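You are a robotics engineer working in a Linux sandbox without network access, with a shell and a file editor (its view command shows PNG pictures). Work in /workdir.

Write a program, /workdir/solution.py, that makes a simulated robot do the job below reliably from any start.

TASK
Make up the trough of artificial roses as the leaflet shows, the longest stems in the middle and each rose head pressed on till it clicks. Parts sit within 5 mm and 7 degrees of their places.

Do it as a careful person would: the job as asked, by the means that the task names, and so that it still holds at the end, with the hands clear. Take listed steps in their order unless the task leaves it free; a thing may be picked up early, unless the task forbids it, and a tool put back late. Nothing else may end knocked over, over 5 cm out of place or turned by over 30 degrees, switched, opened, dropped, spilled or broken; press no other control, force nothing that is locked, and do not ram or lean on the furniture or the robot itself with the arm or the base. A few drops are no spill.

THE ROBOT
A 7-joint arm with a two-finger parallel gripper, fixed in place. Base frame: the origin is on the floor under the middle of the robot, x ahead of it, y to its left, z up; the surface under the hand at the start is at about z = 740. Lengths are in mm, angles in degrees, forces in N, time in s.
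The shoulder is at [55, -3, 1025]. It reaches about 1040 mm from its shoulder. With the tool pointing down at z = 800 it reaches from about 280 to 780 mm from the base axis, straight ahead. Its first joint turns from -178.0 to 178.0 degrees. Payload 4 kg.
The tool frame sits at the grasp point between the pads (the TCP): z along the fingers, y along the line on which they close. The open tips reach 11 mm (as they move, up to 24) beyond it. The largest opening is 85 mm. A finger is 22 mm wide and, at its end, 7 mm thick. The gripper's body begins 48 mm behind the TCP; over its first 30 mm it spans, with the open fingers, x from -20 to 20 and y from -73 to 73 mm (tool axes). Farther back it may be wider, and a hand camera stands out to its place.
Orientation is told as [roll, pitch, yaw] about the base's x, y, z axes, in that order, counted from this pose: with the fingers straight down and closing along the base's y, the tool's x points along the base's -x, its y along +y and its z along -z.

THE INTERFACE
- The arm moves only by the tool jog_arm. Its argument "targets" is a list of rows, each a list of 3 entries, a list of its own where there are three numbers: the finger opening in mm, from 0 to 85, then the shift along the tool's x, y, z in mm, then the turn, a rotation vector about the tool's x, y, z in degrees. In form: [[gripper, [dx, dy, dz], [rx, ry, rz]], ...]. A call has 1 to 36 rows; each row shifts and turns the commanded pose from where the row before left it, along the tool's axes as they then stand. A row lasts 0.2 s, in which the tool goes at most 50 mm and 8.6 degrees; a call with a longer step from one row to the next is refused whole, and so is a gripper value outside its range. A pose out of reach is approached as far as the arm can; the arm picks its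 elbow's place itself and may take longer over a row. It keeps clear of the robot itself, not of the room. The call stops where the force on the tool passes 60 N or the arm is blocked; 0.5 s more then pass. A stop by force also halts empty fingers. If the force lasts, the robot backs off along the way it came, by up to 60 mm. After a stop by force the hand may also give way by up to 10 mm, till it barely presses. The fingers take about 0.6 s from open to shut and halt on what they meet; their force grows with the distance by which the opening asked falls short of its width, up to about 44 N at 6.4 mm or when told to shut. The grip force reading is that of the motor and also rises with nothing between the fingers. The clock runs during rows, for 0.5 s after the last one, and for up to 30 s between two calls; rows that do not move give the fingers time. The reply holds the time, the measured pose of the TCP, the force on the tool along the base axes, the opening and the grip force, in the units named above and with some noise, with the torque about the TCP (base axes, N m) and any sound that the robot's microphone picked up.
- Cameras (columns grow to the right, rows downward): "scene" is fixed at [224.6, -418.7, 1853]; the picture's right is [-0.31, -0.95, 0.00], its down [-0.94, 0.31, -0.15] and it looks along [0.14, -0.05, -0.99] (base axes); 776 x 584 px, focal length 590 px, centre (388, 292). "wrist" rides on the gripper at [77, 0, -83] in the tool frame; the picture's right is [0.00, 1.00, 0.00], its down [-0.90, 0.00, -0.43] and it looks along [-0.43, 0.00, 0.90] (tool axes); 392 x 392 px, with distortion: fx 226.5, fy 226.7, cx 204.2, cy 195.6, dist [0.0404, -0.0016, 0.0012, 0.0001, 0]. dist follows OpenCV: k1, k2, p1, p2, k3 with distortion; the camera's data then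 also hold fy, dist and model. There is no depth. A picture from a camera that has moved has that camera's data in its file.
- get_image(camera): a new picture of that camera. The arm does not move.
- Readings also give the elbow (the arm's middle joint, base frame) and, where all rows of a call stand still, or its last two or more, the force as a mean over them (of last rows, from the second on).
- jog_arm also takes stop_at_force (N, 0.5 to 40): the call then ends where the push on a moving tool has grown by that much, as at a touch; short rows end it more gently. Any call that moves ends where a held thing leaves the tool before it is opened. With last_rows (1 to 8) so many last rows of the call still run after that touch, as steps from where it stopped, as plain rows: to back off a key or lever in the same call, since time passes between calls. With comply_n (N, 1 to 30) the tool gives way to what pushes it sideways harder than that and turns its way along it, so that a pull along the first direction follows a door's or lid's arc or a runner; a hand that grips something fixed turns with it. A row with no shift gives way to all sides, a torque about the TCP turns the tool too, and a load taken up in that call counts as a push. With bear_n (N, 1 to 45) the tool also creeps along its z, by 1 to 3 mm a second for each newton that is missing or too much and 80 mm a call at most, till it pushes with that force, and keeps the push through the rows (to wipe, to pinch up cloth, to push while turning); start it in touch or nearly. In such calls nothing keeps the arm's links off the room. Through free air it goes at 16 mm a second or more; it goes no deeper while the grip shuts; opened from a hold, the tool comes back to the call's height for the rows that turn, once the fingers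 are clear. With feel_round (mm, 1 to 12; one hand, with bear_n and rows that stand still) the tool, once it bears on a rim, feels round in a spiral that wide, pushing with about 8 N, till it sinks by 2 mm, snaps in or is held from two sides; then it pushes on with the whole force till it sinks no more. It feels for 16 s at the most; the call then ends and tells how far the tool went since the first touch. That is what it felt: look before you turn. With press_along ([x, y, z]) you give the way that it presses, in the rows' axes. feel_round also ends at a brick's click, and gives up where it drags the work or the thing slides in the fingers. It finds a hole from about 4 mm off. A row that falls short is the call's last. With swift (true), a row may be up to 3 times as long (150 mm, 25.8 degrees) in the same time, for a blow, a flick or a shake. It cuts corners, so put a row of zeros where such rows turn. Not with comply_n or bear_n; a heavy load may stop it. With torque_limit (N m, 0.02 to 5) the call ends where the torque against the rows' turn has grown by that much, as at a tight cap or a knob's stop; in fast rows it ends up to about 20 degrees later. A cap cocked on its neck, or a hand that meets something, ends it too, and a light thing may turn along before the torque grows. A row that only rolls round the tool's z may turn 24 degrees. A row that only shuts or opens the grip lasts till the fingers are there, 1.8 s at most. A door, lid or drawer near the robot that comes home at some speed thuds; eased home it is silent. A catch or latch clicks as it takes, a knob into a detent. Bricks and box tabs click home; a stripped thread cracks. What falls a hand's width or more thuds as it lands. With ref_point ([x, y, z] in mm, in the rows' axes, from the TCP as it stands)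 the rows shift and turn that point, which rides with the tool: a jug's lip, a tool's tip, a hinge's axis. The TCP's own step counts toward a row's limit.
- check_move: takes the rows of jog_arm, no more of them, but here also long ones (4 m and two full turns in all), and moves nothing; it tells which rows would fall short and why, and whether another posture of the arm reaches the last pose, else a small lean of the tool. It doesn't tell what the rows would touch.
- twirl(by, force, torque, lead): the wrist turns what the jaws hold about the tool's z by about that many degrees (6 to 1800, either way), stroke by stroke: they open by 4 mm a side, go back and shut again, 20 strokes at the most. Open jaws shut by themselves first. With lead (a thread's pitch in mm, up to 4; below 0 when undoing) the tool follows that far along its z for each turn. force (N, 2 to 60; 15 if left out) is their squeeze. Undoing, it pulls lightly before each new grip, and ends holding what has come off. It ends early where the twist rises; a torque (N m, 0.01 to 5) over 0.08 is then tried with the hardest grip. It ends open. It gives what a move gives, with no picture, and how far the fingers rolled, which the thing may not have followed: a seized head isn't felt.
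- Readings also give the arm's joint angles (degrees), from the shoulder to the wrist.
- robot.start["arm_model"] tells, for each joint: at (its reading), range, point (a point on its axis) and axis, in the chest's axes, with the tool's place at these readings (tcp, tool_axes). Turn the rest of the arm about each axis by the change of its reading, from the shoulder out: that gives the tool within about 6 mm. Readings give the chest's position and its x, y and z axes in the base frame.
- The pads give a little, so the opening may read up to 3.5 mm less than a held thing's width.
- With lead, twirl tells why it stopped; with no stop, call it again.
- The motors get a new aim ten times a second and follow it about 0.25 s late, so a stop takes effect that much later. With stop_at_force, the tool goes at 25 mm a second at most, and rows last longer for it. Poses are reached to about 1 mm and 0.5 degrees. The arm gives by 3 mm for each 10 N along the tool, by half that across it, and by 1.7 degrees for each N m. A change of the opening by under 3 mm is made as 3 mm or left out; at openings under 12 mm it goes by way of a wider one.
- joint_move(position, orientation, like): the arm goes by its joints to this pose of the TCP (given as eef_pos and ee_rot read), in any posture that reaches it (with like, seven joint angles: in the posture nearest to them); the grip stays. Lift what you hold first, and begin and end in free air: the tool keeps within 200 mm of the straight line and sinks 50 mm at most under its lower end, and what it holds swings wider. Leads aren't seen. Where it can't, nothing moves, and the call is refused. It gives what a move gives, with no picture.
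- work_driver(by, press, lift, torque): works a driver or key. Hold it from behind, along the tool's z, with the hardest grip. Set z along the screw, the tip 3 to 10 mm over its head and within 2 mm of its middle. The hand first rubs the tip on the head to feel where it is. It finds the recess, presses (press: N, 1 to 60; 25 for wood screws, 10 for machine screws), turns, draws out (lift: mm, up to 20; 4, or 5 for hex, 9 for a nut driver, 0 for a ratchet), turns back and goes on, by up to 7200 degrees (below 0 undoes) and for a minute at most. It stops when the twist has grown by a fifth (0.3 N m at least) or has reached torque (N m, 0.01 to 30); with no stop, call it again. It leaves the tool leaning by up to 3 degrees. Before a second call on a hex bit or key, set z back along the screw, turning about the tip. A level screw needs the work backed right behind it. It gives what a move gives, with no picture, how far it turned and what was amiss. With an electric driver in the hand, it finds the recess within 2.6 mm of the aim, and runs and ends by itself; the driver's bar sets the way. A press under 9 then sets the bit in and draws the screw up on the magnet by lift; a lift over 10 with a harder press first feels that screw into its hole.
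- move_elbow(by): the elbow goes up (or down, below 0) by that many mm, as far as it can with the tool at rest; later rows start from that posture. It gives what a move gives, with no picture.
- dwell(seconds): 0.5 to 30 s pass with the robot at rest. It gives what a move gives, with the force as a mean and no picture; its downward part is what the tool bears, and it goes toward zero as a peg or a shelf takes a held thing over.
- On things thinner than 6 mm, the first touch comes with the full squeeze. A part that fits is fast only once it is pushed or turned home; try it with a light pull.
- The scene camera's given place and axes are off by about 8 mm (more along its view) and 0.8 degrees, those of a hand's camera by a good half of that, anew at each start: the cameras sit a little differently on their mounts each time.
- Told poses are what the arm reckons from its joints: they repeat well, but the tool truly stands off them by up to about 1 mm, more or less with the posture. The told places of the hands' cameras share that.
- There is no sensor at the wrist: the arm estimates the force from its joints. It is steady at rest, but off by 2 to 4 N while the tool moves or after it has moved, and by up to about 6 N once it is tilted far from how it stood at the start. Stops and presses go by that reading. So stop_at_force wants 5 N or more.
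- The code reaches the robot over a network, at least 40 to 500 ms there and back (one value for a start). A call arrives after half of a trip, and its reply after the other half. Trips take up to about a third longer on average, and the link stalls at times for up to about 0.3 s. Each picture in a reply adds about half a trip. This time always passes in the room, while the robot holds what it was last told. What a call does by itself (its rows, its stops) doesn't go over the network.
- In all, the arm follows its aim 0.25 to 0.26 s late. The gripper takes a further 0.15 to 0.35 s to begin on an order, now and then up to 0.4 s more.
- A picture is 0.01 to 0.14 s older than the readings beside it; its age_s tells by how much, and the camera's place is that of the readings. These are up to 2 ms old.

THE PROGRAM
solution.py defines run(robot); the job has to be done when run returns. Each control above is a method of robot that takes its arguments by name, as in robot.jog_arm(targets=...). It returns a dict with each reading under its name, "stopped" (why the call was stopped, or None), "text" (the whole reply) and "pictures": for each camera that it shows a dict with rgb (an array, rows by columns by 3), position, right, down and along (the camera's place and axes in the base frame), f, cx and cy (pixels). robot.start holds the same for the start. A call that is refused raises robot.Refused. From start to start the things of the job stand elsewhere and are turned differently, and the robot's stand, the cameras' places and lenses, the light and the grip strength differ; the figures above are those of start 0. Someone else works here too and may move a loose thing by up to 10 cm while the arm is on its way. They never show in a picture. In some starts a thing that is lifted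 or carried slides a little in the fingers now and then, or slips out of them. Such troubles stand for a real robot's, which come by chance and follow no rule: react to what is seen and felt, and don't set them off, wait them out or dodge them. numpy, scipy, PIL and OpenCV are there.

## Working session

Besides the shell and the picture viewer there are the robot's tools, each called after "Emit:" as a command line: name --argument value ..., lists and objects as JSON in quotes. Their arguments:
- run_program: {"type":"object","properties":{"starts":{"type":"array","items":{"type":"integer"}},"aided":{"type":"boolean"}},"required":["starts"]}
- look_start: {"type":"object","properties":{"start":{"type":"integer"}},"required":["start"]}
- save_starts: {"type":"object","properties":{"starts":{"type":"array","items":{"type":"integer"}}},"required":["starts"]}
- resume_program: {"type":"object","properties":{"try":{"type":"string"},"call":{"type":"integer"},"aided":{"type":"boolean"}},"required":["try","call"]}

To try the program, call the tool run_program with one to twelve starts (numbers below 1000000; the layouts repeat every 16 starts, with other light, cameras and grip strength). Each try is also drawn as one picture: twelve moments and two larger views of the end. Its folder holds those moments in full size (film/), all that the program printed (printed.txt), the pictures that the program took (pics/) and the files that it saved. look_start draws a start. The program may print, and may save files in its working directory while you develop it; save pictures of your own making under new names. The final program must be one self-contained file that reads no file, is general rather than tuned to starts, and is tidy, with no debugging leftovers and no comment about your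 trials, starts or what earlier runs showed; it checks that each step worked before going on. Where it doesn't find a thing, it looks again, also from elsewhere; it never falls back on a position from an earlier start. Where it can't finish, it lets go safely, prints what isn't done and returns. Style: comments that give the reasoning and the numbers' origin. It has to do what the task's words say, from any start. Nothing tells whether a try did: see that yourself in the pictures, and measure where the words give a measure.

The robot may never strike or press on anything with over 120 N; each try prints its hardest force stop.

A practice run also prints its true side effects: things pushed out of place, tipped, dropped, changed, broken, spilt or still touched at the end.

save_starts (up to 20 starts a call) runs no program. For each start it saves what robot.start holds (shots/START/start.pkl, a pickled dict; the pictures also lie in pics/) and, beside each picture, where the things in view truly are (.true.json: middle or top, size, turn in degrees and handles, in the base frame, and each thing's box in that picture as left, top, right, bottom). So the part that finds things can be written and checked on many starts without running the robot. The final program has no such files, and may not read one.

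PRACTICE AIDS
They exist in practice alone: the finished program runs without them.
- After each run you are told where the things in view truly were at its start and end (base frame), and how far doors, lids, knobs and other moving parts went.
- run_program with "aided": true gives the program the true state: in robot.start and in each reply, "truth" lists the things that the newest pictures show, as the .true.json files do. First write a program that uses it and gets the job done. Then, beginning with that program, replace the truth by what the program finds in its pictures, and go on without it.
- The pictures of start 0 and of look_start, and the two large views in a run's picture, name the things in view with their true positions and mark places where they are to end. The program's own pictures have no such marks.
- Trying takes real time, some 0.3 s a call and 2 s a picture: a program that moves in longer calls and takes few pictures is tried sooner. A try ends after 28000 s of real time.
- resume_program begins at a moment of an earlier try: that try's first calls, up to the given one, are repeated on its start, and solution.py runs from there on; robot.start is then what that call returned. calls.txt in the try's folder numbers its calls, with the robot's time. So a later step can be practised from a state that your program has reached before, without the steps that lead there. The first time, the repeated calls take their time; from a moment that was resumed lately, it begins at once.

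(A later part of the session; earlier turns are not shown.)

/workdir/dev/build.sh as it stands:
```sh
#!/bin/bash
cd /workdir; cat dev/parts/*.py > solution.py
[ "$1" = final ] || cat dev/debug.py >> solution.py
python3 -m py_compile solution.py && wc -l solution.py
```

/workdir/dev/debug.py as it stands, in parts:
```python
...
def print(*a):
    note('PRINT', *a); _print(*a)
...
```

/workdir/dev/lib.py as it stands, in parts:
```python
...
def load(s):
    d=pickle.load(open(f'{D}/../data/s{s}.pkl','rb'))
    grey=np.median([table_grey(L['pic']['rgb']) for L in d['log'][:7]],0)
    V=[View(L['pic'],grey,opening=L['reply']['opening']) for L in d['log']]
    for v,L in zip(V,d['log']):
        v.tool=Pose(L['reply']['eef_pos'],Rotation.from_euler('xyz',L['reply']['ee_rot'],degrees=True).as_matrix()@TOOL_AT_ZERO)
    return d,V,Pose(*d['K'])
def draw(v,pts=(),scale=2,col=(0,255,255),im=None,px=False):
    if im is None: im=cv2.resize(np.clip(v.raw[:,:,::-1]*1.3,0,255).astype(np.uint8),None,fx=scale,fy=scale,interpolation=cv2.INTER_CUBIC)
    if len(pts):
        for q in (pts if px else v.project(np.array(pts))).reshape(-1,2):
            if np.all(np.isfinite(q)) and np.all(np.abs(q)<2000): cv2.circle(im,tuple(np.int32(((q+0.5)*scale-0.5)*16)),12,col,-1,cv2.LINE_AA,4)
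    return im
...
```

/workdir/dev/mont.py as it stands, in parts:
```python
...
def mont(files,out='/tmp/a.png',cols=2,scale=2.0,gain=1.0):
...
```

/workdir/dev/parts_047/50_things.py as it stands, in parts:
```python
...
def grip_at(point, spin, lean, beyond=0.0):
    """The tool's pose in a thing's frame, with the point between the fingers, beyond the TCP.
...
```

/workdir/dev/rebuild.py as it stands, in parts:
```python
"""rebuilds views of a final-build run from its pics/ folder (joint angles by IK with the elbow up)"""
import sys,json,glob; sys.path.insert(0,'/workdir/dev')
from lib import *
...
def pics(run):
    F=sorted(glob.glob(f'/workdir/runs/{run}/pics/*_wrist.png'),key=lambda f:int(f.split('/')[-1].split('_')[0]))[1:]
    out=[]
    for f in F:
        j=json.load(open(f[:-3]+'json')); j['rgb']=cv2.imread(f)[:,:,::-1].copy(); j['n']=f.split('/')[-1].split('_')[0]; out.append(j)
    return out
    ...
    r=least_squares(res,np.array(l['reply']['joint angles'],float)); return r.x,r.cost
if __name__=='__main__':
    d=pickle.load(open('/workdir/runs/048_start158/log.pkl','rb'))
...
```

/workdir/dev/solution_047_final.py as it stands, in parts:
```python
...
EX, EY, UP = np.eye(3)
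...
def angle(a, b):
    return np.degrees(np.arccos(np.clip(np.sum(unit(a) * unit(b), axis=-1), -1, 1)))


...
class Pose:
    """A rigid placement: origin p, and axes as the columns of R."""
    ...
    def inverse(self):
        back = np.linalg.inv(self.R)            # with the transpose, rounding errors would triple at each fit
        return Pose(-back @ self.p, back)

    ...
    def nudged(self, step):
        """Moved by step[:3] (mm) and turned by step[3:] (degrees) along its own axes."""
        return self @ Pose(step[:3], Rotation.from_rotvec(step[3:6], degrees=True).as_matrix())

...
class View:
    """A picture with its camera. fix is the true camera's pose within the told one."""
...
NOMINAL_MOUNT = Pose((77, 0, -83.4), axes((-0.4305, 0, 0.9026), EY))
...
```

View /tmp/a.png

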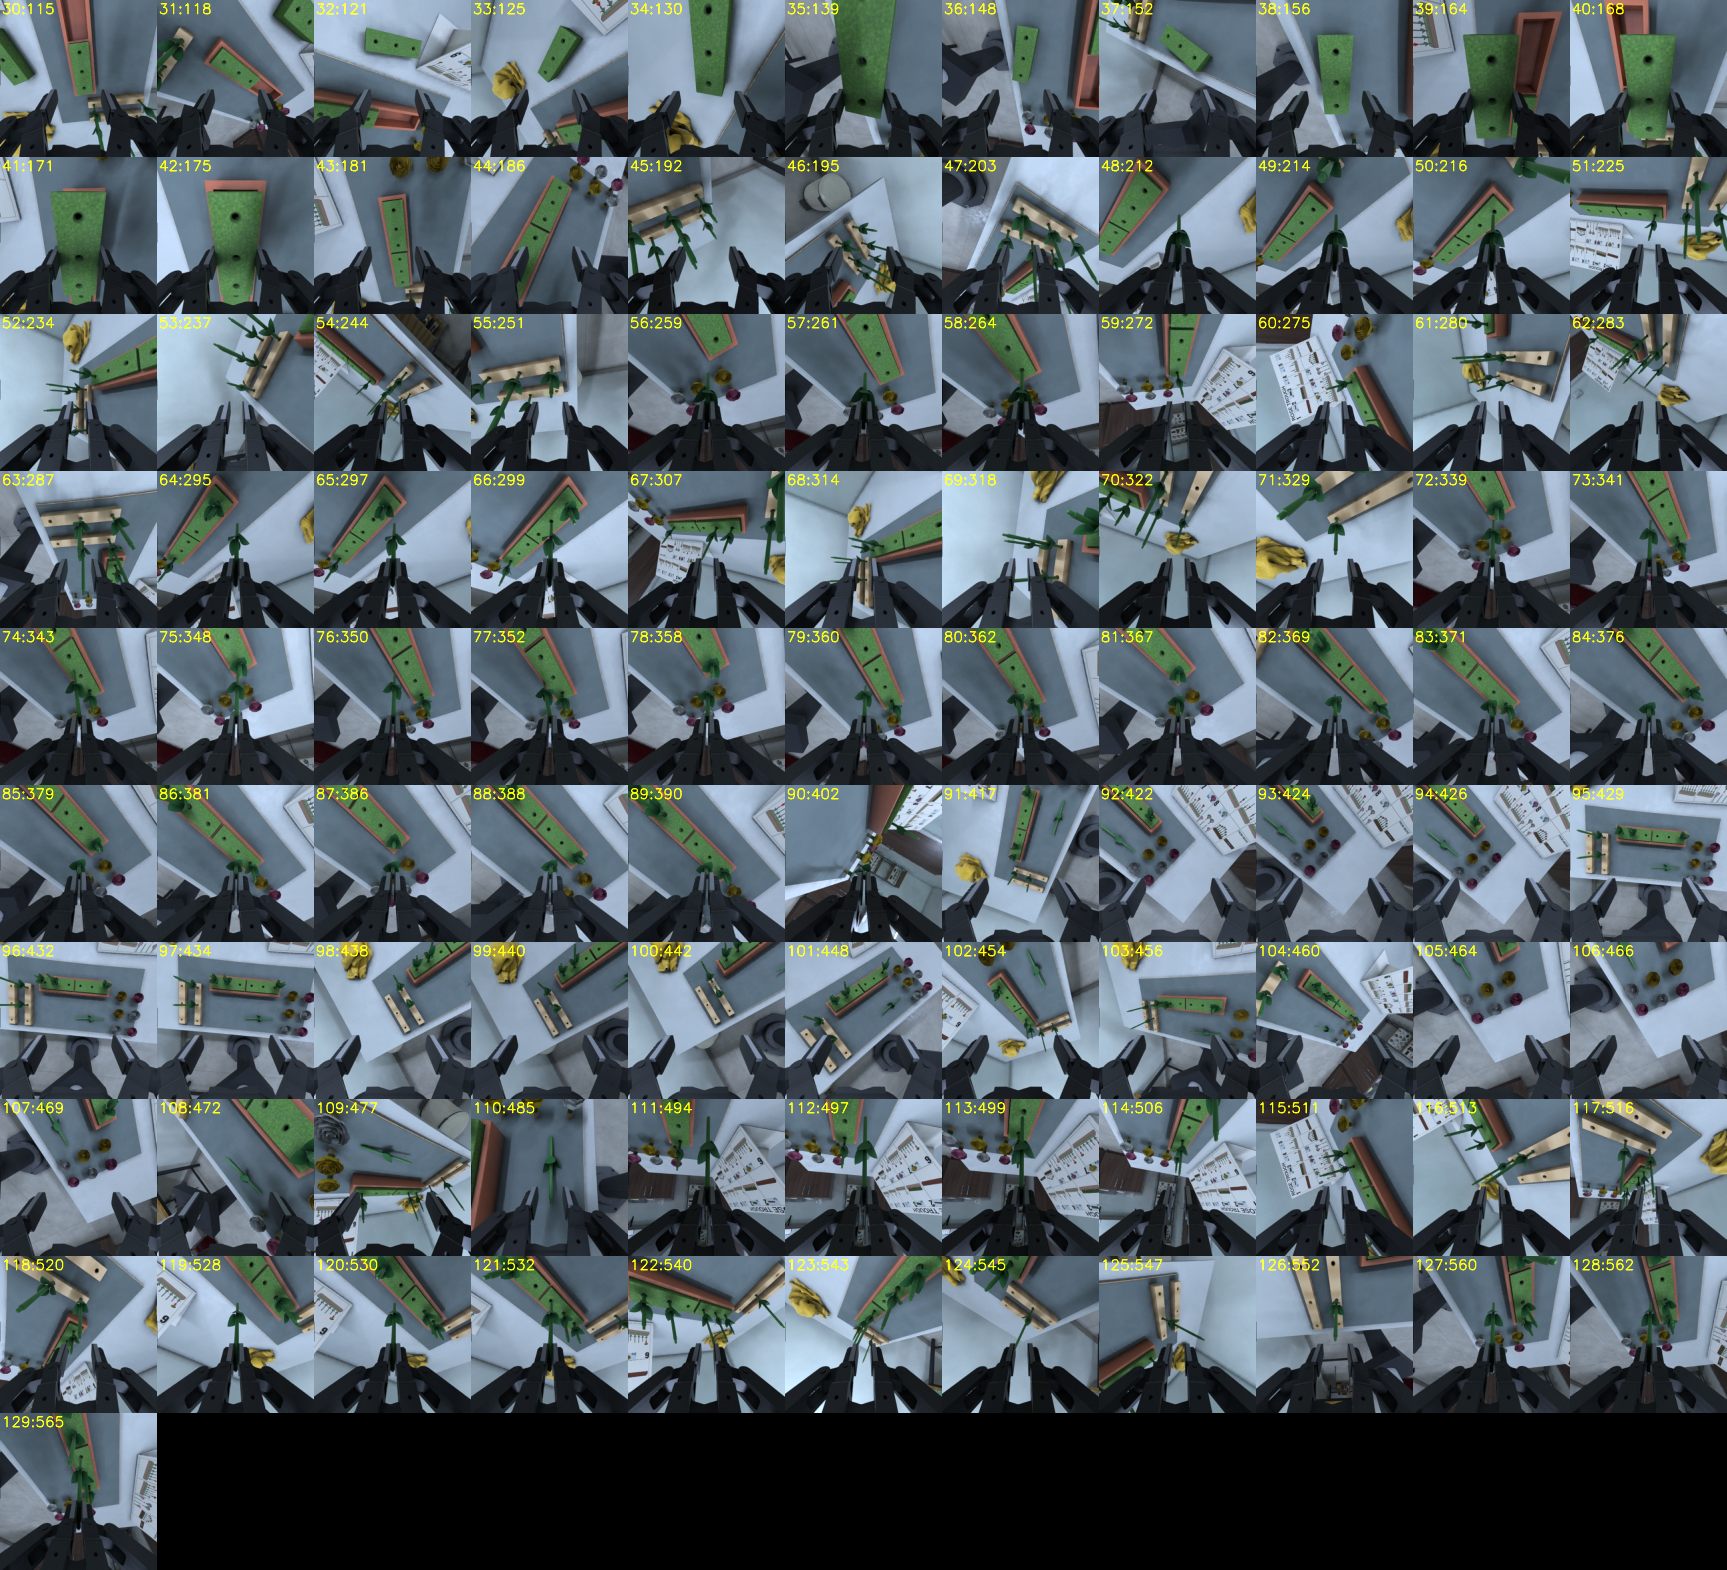

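```bash
cd /workdir && cat > /tmp/s1.py <<'EOF'
import sys; sys.path.insert(0,'/workdir/dev')
from rebuild import *
P=pics('047_start162')
d=pickle.load(open('/workdir/runs/048_start162/log.pkl','rb')); L=d['log'][-1]
V={}
for i in list(range(63,67))+list(range(71,90)):
    v=V[i]=View(P[i],L['grey'],Pose(*L['fix']),6); v.tool=v.told@NOMINAL_MOUNT.inverse()
if __name__=='__main__':
  for i,v in V.items(): print(i,P[i]['n'],v.tool.p.round(1),round(angle(v.tool.z,-UP),1))
  ims=[]
  for i in (64,65,72,73,74,75,76,77,78,79,81,82):
    v=V[i]; im=draw(v,scale=3)
    for lean,c in ((15,(0,255,255)),):
        g=grip_at((0,0,141),0,lean).inverse()
        draw(v,[v.tool.nudged((0,0,0,0,s,0))(g.p) for s in (0,-2,-4,-6,-8,-10)],3,c,im)
    im=im[240:840,400:800].copy(); cv2.putText(im,str(i),(4,30),0,1,(0,255,255),2); ims.append(im)
  mont(ims,cols=6,scale=0.75)
EOF
python3 /tmp/s1.py; grep -n "class Stem" -A75 dev/parts/50_things.py | head -150; sed -n 355,420p dev/parts/50_things.py
```

```text
63 287 [652.4 -90.6 942.7] 15.9
64 295 [ 654.2 -323.9  973.4] 14.9
65 297 [ 629.1 -324.4  971.8] 14.7
66 299 [ 574.5 -324.1  960.1] 14.7
71 329 [ 709.5 -146.   942.7] 15.1
72 339 [ 393.7 -472.9  971.7] 14.7
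73 341 [ 465.5 -378.9  974.1] 15.0
74 343 [ 466.1 -434.1  973.4] 14.9
75 348 [ 396.9 -475.   980.9] 15.1
76 350 [ 466.6 -379.4  973.5] 15.1
77 352 [ 465.8 -435.3  961.7] 15.2
78 358 [ 395.8 -474.1  974.1] 15.2
79 360 [ 464.7 -380.5  972.9] 8.7
80 362 [ 471.3 -432.6  966.9] 8.3
81 367 [ 398.9 -475.2  976.3] 8.7
82 369 [ 465.  -355.3  983.2] 2.0
83 371 [ 462.8 -435.4  969.3] 1.8
84 376 [ 422.9 -366.2  982.3] 1.5
85 379 [ 407.7 -435.2  982.1] 2.2
86 381 [ 469.4 -434.9  969.5] 1.7
87 386 [ 400.6 -474.3  981.3] 2.0
88 388 [ 418.7 -408.1  974.5] 11.2
89 390 [ 458.5 -434.4  962.1] 11.0
268:class Stem:
269-    """Its pose is its foot, with z along it and x toward one of the three leaves."""
270-
271-    NAMES = {125: "short stem", 155: "medium stem", 185: "long stem"}
272-    RADIUS, PIN = 3.5, 10                       # the pin on top is 10 long and 4.4 thick
273-    WIDTH, OPENINGS = 7, (34, 22)
274-    BLUR, PIVOTS = 1, (0,)
275-    LOOK = (270, (35, 48, 60))
276-
277-    def __init__(self, pose, length):
278-        self.pose, self.length, self.screens = pose, length, []
279-        self.name, self.planted = self.NAMES[length], False
280-
281-    @property
282-    def top(self):
283-        return self.pose((0, 0, self.length))
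284-
285-    @staticmethod
286-    def rib(radius, spin):
287-        """A point on a leaf's middle rib: they leave the shaft 52 above the foot and end 23 out."""
288-        return radius * heading(spin) + (50 + 1.52 * radius) * UP
289-
290-    def shapes(self):
291-        leaves = [Rod(self.pose(self.rib(8, a)), self.pose(self.rib(19, a)), 7) for a in (0, 120, 240)]
292-        return [Rod(self.pose((0, 0, self.RADIUS)), self.top - 2 * self.pose.z, self.RADIUS)] + leaves
293-
294-    def balls(self):
295-        shaft = [(0, 0, z, self.RADIUS) for z in np.arange(self.RADIUS, self.length - 2, 7)]
296-        return np.array(shaft + [(*self.rib(r, a), 7) for r in (8, 13, 18) for a in (0, 120, 240)])
297-
298-    def edges(self, view, reach):
299-        """Both sides of the bare shaft, and its two ends, where no other green lies behind them."""
300-        sight = unit(self.pose.local(view.pose.p) - self.length / 2 * UP)
301-        side = unit(np.cross(sight, UP))
302-        ahead = np.cross(side, sight)
303-        shoulder = self.length - self.PIN
304-        sizes = [(z, self.RADIUS) for z in np.r_[5:49:4, 90:shoulder - 1:4]]
305-        if self.planted:                        # then only its upper end shows, but from close by
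306-            sizes = [(z, self.RADIUS) for z in range(86, shoulder, 2)] + [(shoulder + z, 2.2) for z in range(3, 9)]
307-        rows = [[z * UP + s * radius * side, UP, s * side] for z, radius in sizes for s in (-1, 1)]
308-        rows += [[2.7 * (UP - ahead), side, -ahead], [(self.length - 2.4) * UP + 2 * ahead, side, ahead]] * 3
309-        outline = np.moveaxis(np.array(rows), 1, 0)
310-        points = self.pose(outline[0])
311-        here, normal = view.normals(points, outline[1] @ self.pose.R.T, outline[2] @ self.pose.R.T)
312-        bare = ~view.at(view.mask("green"), here + (reach + 2) * normal, True)
313-        bare &= ~hidden(points, view.pose.p, view.screens + self.screens + self.shapes()[1:])
314-        return [Edges(view, self.pose, view.greenness, outline[:, bare], reach, 0.006)]
315-
316-    @classmethod
317-    def along(cls, witnesses, line, hole_floor):
318-        """The stem that best explains the pictures along the z of the pose line, and its score in mm.
319-
320-        The shaft counts by its length where it is seen, and against where it is not. The leaves
321-        tell which end is the foot. An upright stem has its foot hidden, at hole_floor(place).
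322-        """
323-        heights, spins = np.arange(-240, 241, 2.0), np.arange(0, 120, 8)
324-        blade = np.array([cls.rib(r, 0) + w * half * EY for r, half in ((6, 6), (10, 9), (14, 9), (18, 6), (22, 1))
325-                          for w in (-1, 0, 1)])
326-        blades = np.array([np.vstack([blade @ turn(UP, spin + a).T for a in (0, 120, 240)]) for spin in spins])
327-        places = line(heights[:, None] * UP)
328-        shaft = np.r_[0, np.cumsum(2 * witnesses.presence(places) - 0.2)]
329-        guesses = []
330-        for way, length in itertools.product((1, -1), cls.NAMES):
331-            scores = way * (shaft[np.clip(np.arange(len(heights)) + way * (length // 2), 0, len(heights))] - shaft[:-1])
332-            if abs(line.z[2]) > 0.9:
333-                scores -= 500 * ((way * line.z[2] < 0) | (np.abs(places[:, 2] - hole_floor(line.p)) > 2))
334-            guesses += [(scores[k], line.nudged((0, 0, heights[k], 90 - 90 * way, 0, 0)), length)
335-                        for k in np.argsort(-scores)[:12]]
336-        best = (None, -np.inf)
337-        for score, pose, length in guesses:
338-            if score > max(guess[0] for guess in guesses) - 40:
339-                leaves = 80 * witnesses.support(pose(blades)).mean(axis=1) - 40
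340-                if score + leaves.max() > best[1]:
341-                    best = (cls(pose @ Pose(R=turn(UP, spins[leaves.argmax()])), length), score + leaves.max())
342-        if abs(line.z[2]) > 0.9:
343-            best[0].pose.p[2] = hole_floor(line.p)
        green = [view.at(view.mask("green"), feet + (aside, -1.5), True) for aside in (-2, 0, 2)]
        first = np.any(green, axis=0).argmax()
        return pivots[first] if norm(feet[first] - feet[0]) > slack else 0.0

    def landmarks(self):
        return self.pose([(0, 0, z) for z in (40, 100, self.length - 5)])

    def tips(self):
        return self.pose([(x, y, 0) for x, y in ((-6, 0), (6, 0), (0, -6), (0, 6))])

    def grips(self):
        """Grips on the bare shaft over the leaves, and their costs."""
        if self.pose.z[2] > 0.9:
            # A slight lean lets the camera see the foot past the leaves.
            return [(grip_at((0, 0, self.length - 14), spin, lean), abs(lean - 15))
                    for spin in range(0, 360, 15) for lean in (0, 15, 30)]
        # A lying stem is met halfway: the tool leans as much now as it will when the stem stands.
        grips = [(grip, cost + 0.6 * abs(angle(grip.z, -UP) - 45))
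                 for grip, cost in grips_across(self, np.arange(self.length - 14, 95, -10),
                                                (32, 45, 58, 70), (13, 9, 5))]
        # The foot has to show in the picture, which reaches 41 degrees from its middle.
        return [(grip, cost) for grip, cost in grips if angle(-(grip @ NOMINAL_MOUNT).p, (grip @ NOMINAL_MOUNT).z) < 36]

    def holds(self):
        """Grips that do for shifting it: under the leaves too."""
        heights = np.r_[24, 37, np.arange(self.length - 14, 95, -20)]
        return either_way(self, grips_across(self, heights, (55, 72, 90, 108, 125), (13, 9, 5)))

    def lying(self):
        """Its axes when it lies on two leaves and an end: the foot, or for a long stem the heavier top."""
        upper = max((heading(a) for a in (0, 120, 240)), key=lambda leaf: self.pose.R[2] @ leaf)
        z = unit(level(self.pose.z)) + (-0.11 if self.length > 160 else 0.15) * UP
        return axes(z, UP) @ axes(UP, upper).T

    def refine(self, views, reaches=(6, 4, 3, 2, 2)):
        """Fits it to the pictures; an upright one keeps its height, which its hole gives."""
        return fit(self, views, reaches, (8, 8, 0.3 if self.pose.z[2] > 0.9 else 8, 6, 6, 0.001))

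    def refine_lean(self, views, hole):
        """Fits one that stands in the hole with that bottom.

        A slight jolt swings it by its 2 degrees of play, so every lean is tried first: at the right
        one, the shaft is greener than what lies beside it.
        """
        pivot = Pose(hole + Block.HOLE_DEPTH / 2 * UP)
        ways = unit(grid(*[np.radians(np.arange(-2.75, 2.8, 0.25))] * 2, [1]).reshape(-1, 3))
        heights = np.arange(90, self.length - 2, 2)[:, None]
        radii = np.where(heights < self.length - self.PIN, self.RADIUS, 2.2)
        shafts, scores = pivot.p + ways[:, None] * (heights - Block.HOLE_DEPTH / 2), 0
        for view in views:
            sides = np.multiply.outer((-1, 1), unit(np.cross(hole - view.pose.p, UP)))[:, None, None]
            seen = ~hidden(hole + heights * UP, view.pose.p, view.screens + self.screens)
            inner, outer = (view.at(view.greenness, view.project(shafts + sides * (radii + by))) for by in (-1.3, 1.3))
            scores += (np.clip(inner - outer, -0.05, 0.05) * seen).sum(axis=(0, 2))
        way = ways[scores.argmax()]
        self.pose, self.planted = Pose(pivot.p - Block.HOLE_DEPTH / 2 * way, axes(way, self.pose.x)), True
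        fit(self, views, (3, 3, 2, 2), (1, 1, 0.3, 1.5, 1.5, 0.001), pivot)
        return agreement_from_two_sides(self, views, 18)

    @staticmethod
    def traces(witnesses, table, solids):
        """Points outside the solids at which the pictures agree on a stem's green."""
        points = []
        for view in witnesses.views:
            rays = view.rays(np.argwhere(view.mask("stem"))[::2, ::-1])
            tried = (view.pose.p + rays[:, None] * np.arange(90, 750, 2.5)[:, None]).reshape(-1, 3)
```

View /tmp/a.png

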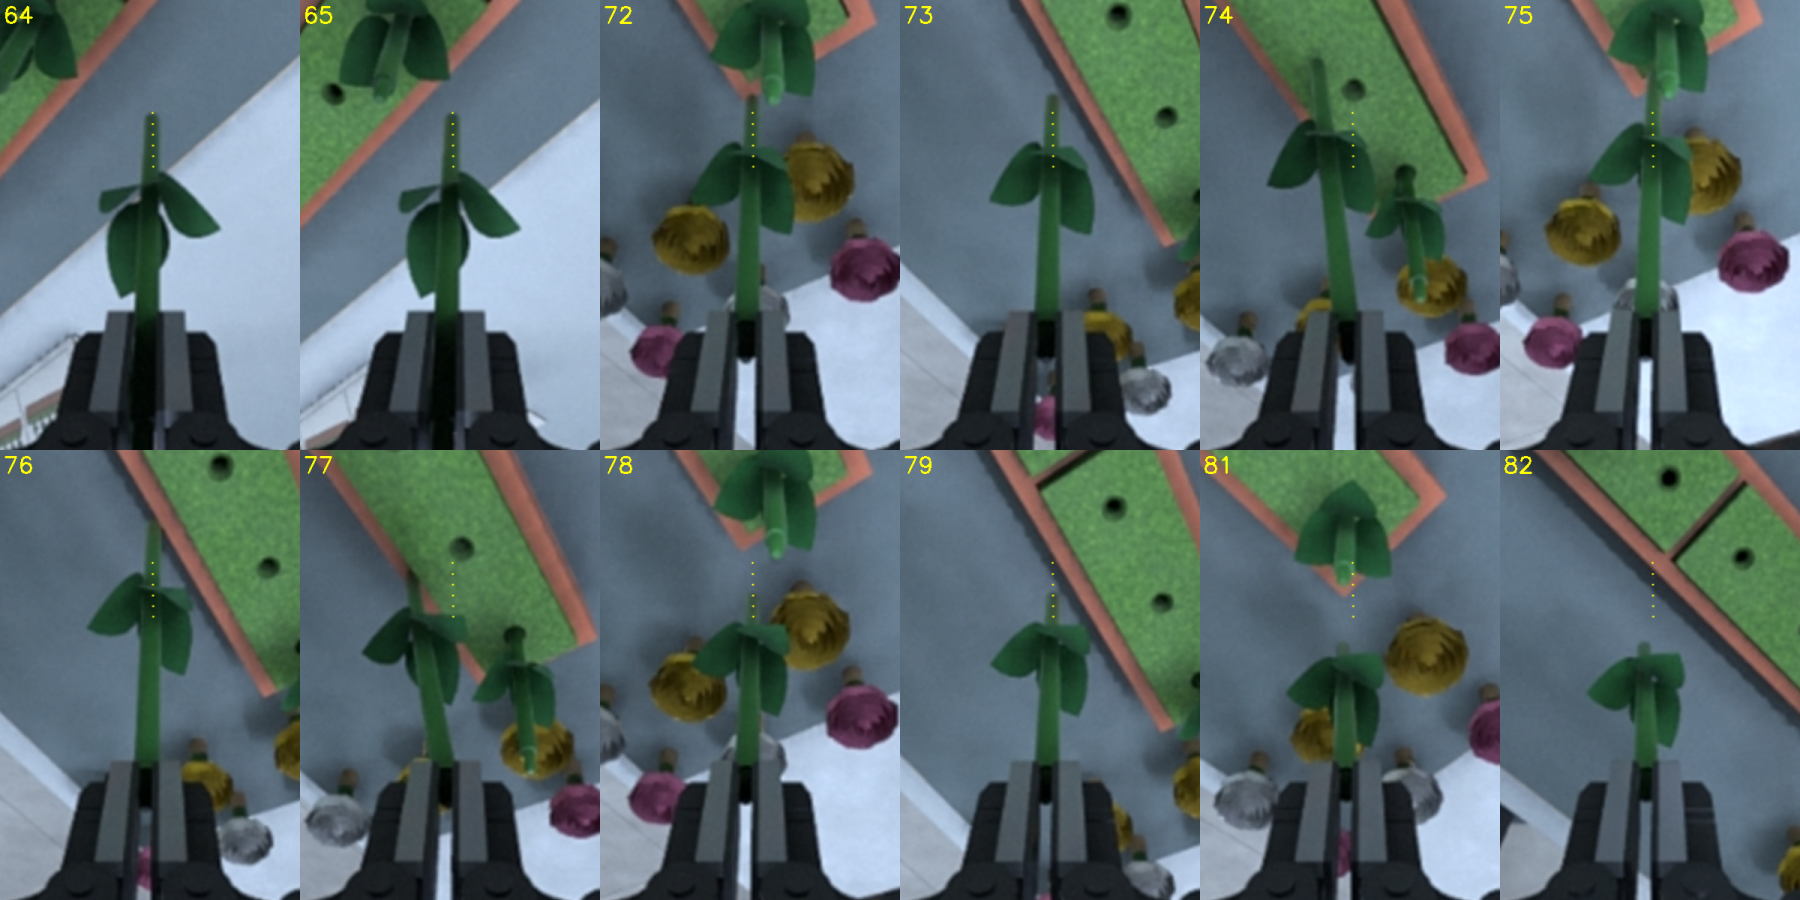

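```bash
cd /workdir && dev/build.sh final && cp solution.py dev/solution_049_final.py && cp -r dev/parts dev/parts_049 && diff dev/solution_047_final.py solution.py; awk 'length>120' solution.py | wc -l
```

```text
2443 solution.py
944c944,946
<         agreed = min(agreement(rim, trough.pose), agreement([own], Pose())) > 0.6
---
>         # The long edges would fit anywhere along the trough; the cross edges are every second entry.
>         agreed = (min(agreement(rim, trough.pose), agreement([own], Pose())) > 0.6
>                   and agreement(rim[1::2], trough.pose) > 0.4)
1856a1859,1860
>         # The gripper or roses may have hidden an end from the finder.
>         guesses = [trough.pose.shifted(along * trough.pose.x) for along in (0, -15, 15, -30, 30)]
1858c1862,1864
<             if not self.eye.calibrate(views + self.eye.around(3, trough.pose.p, 470, (32, 40), high), trough):
---
>             views += self.eye.around(3, trough.pose.p, 470, (32, 40), high)
>             self.trough = next((trial for trial in map(Trough, guesses) if self.eye.calibrate(views, trial)), None)
>             if self.trough is None:
1860c1866
<             self.trough, self.table = trough, trough.pose.p[2] - 55
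---
>             self.table = self.trough.pose.p[2] - 55
1863,1865c1869
<             # Roses may hide its ends.
<             self.measure(self.trough, views,
<                          [trough.pose.shifted(along * trough.pose.x) for along in range(-30, 31, 15)])
---
>             self.measure(self.trough, views, guesses)
0
```

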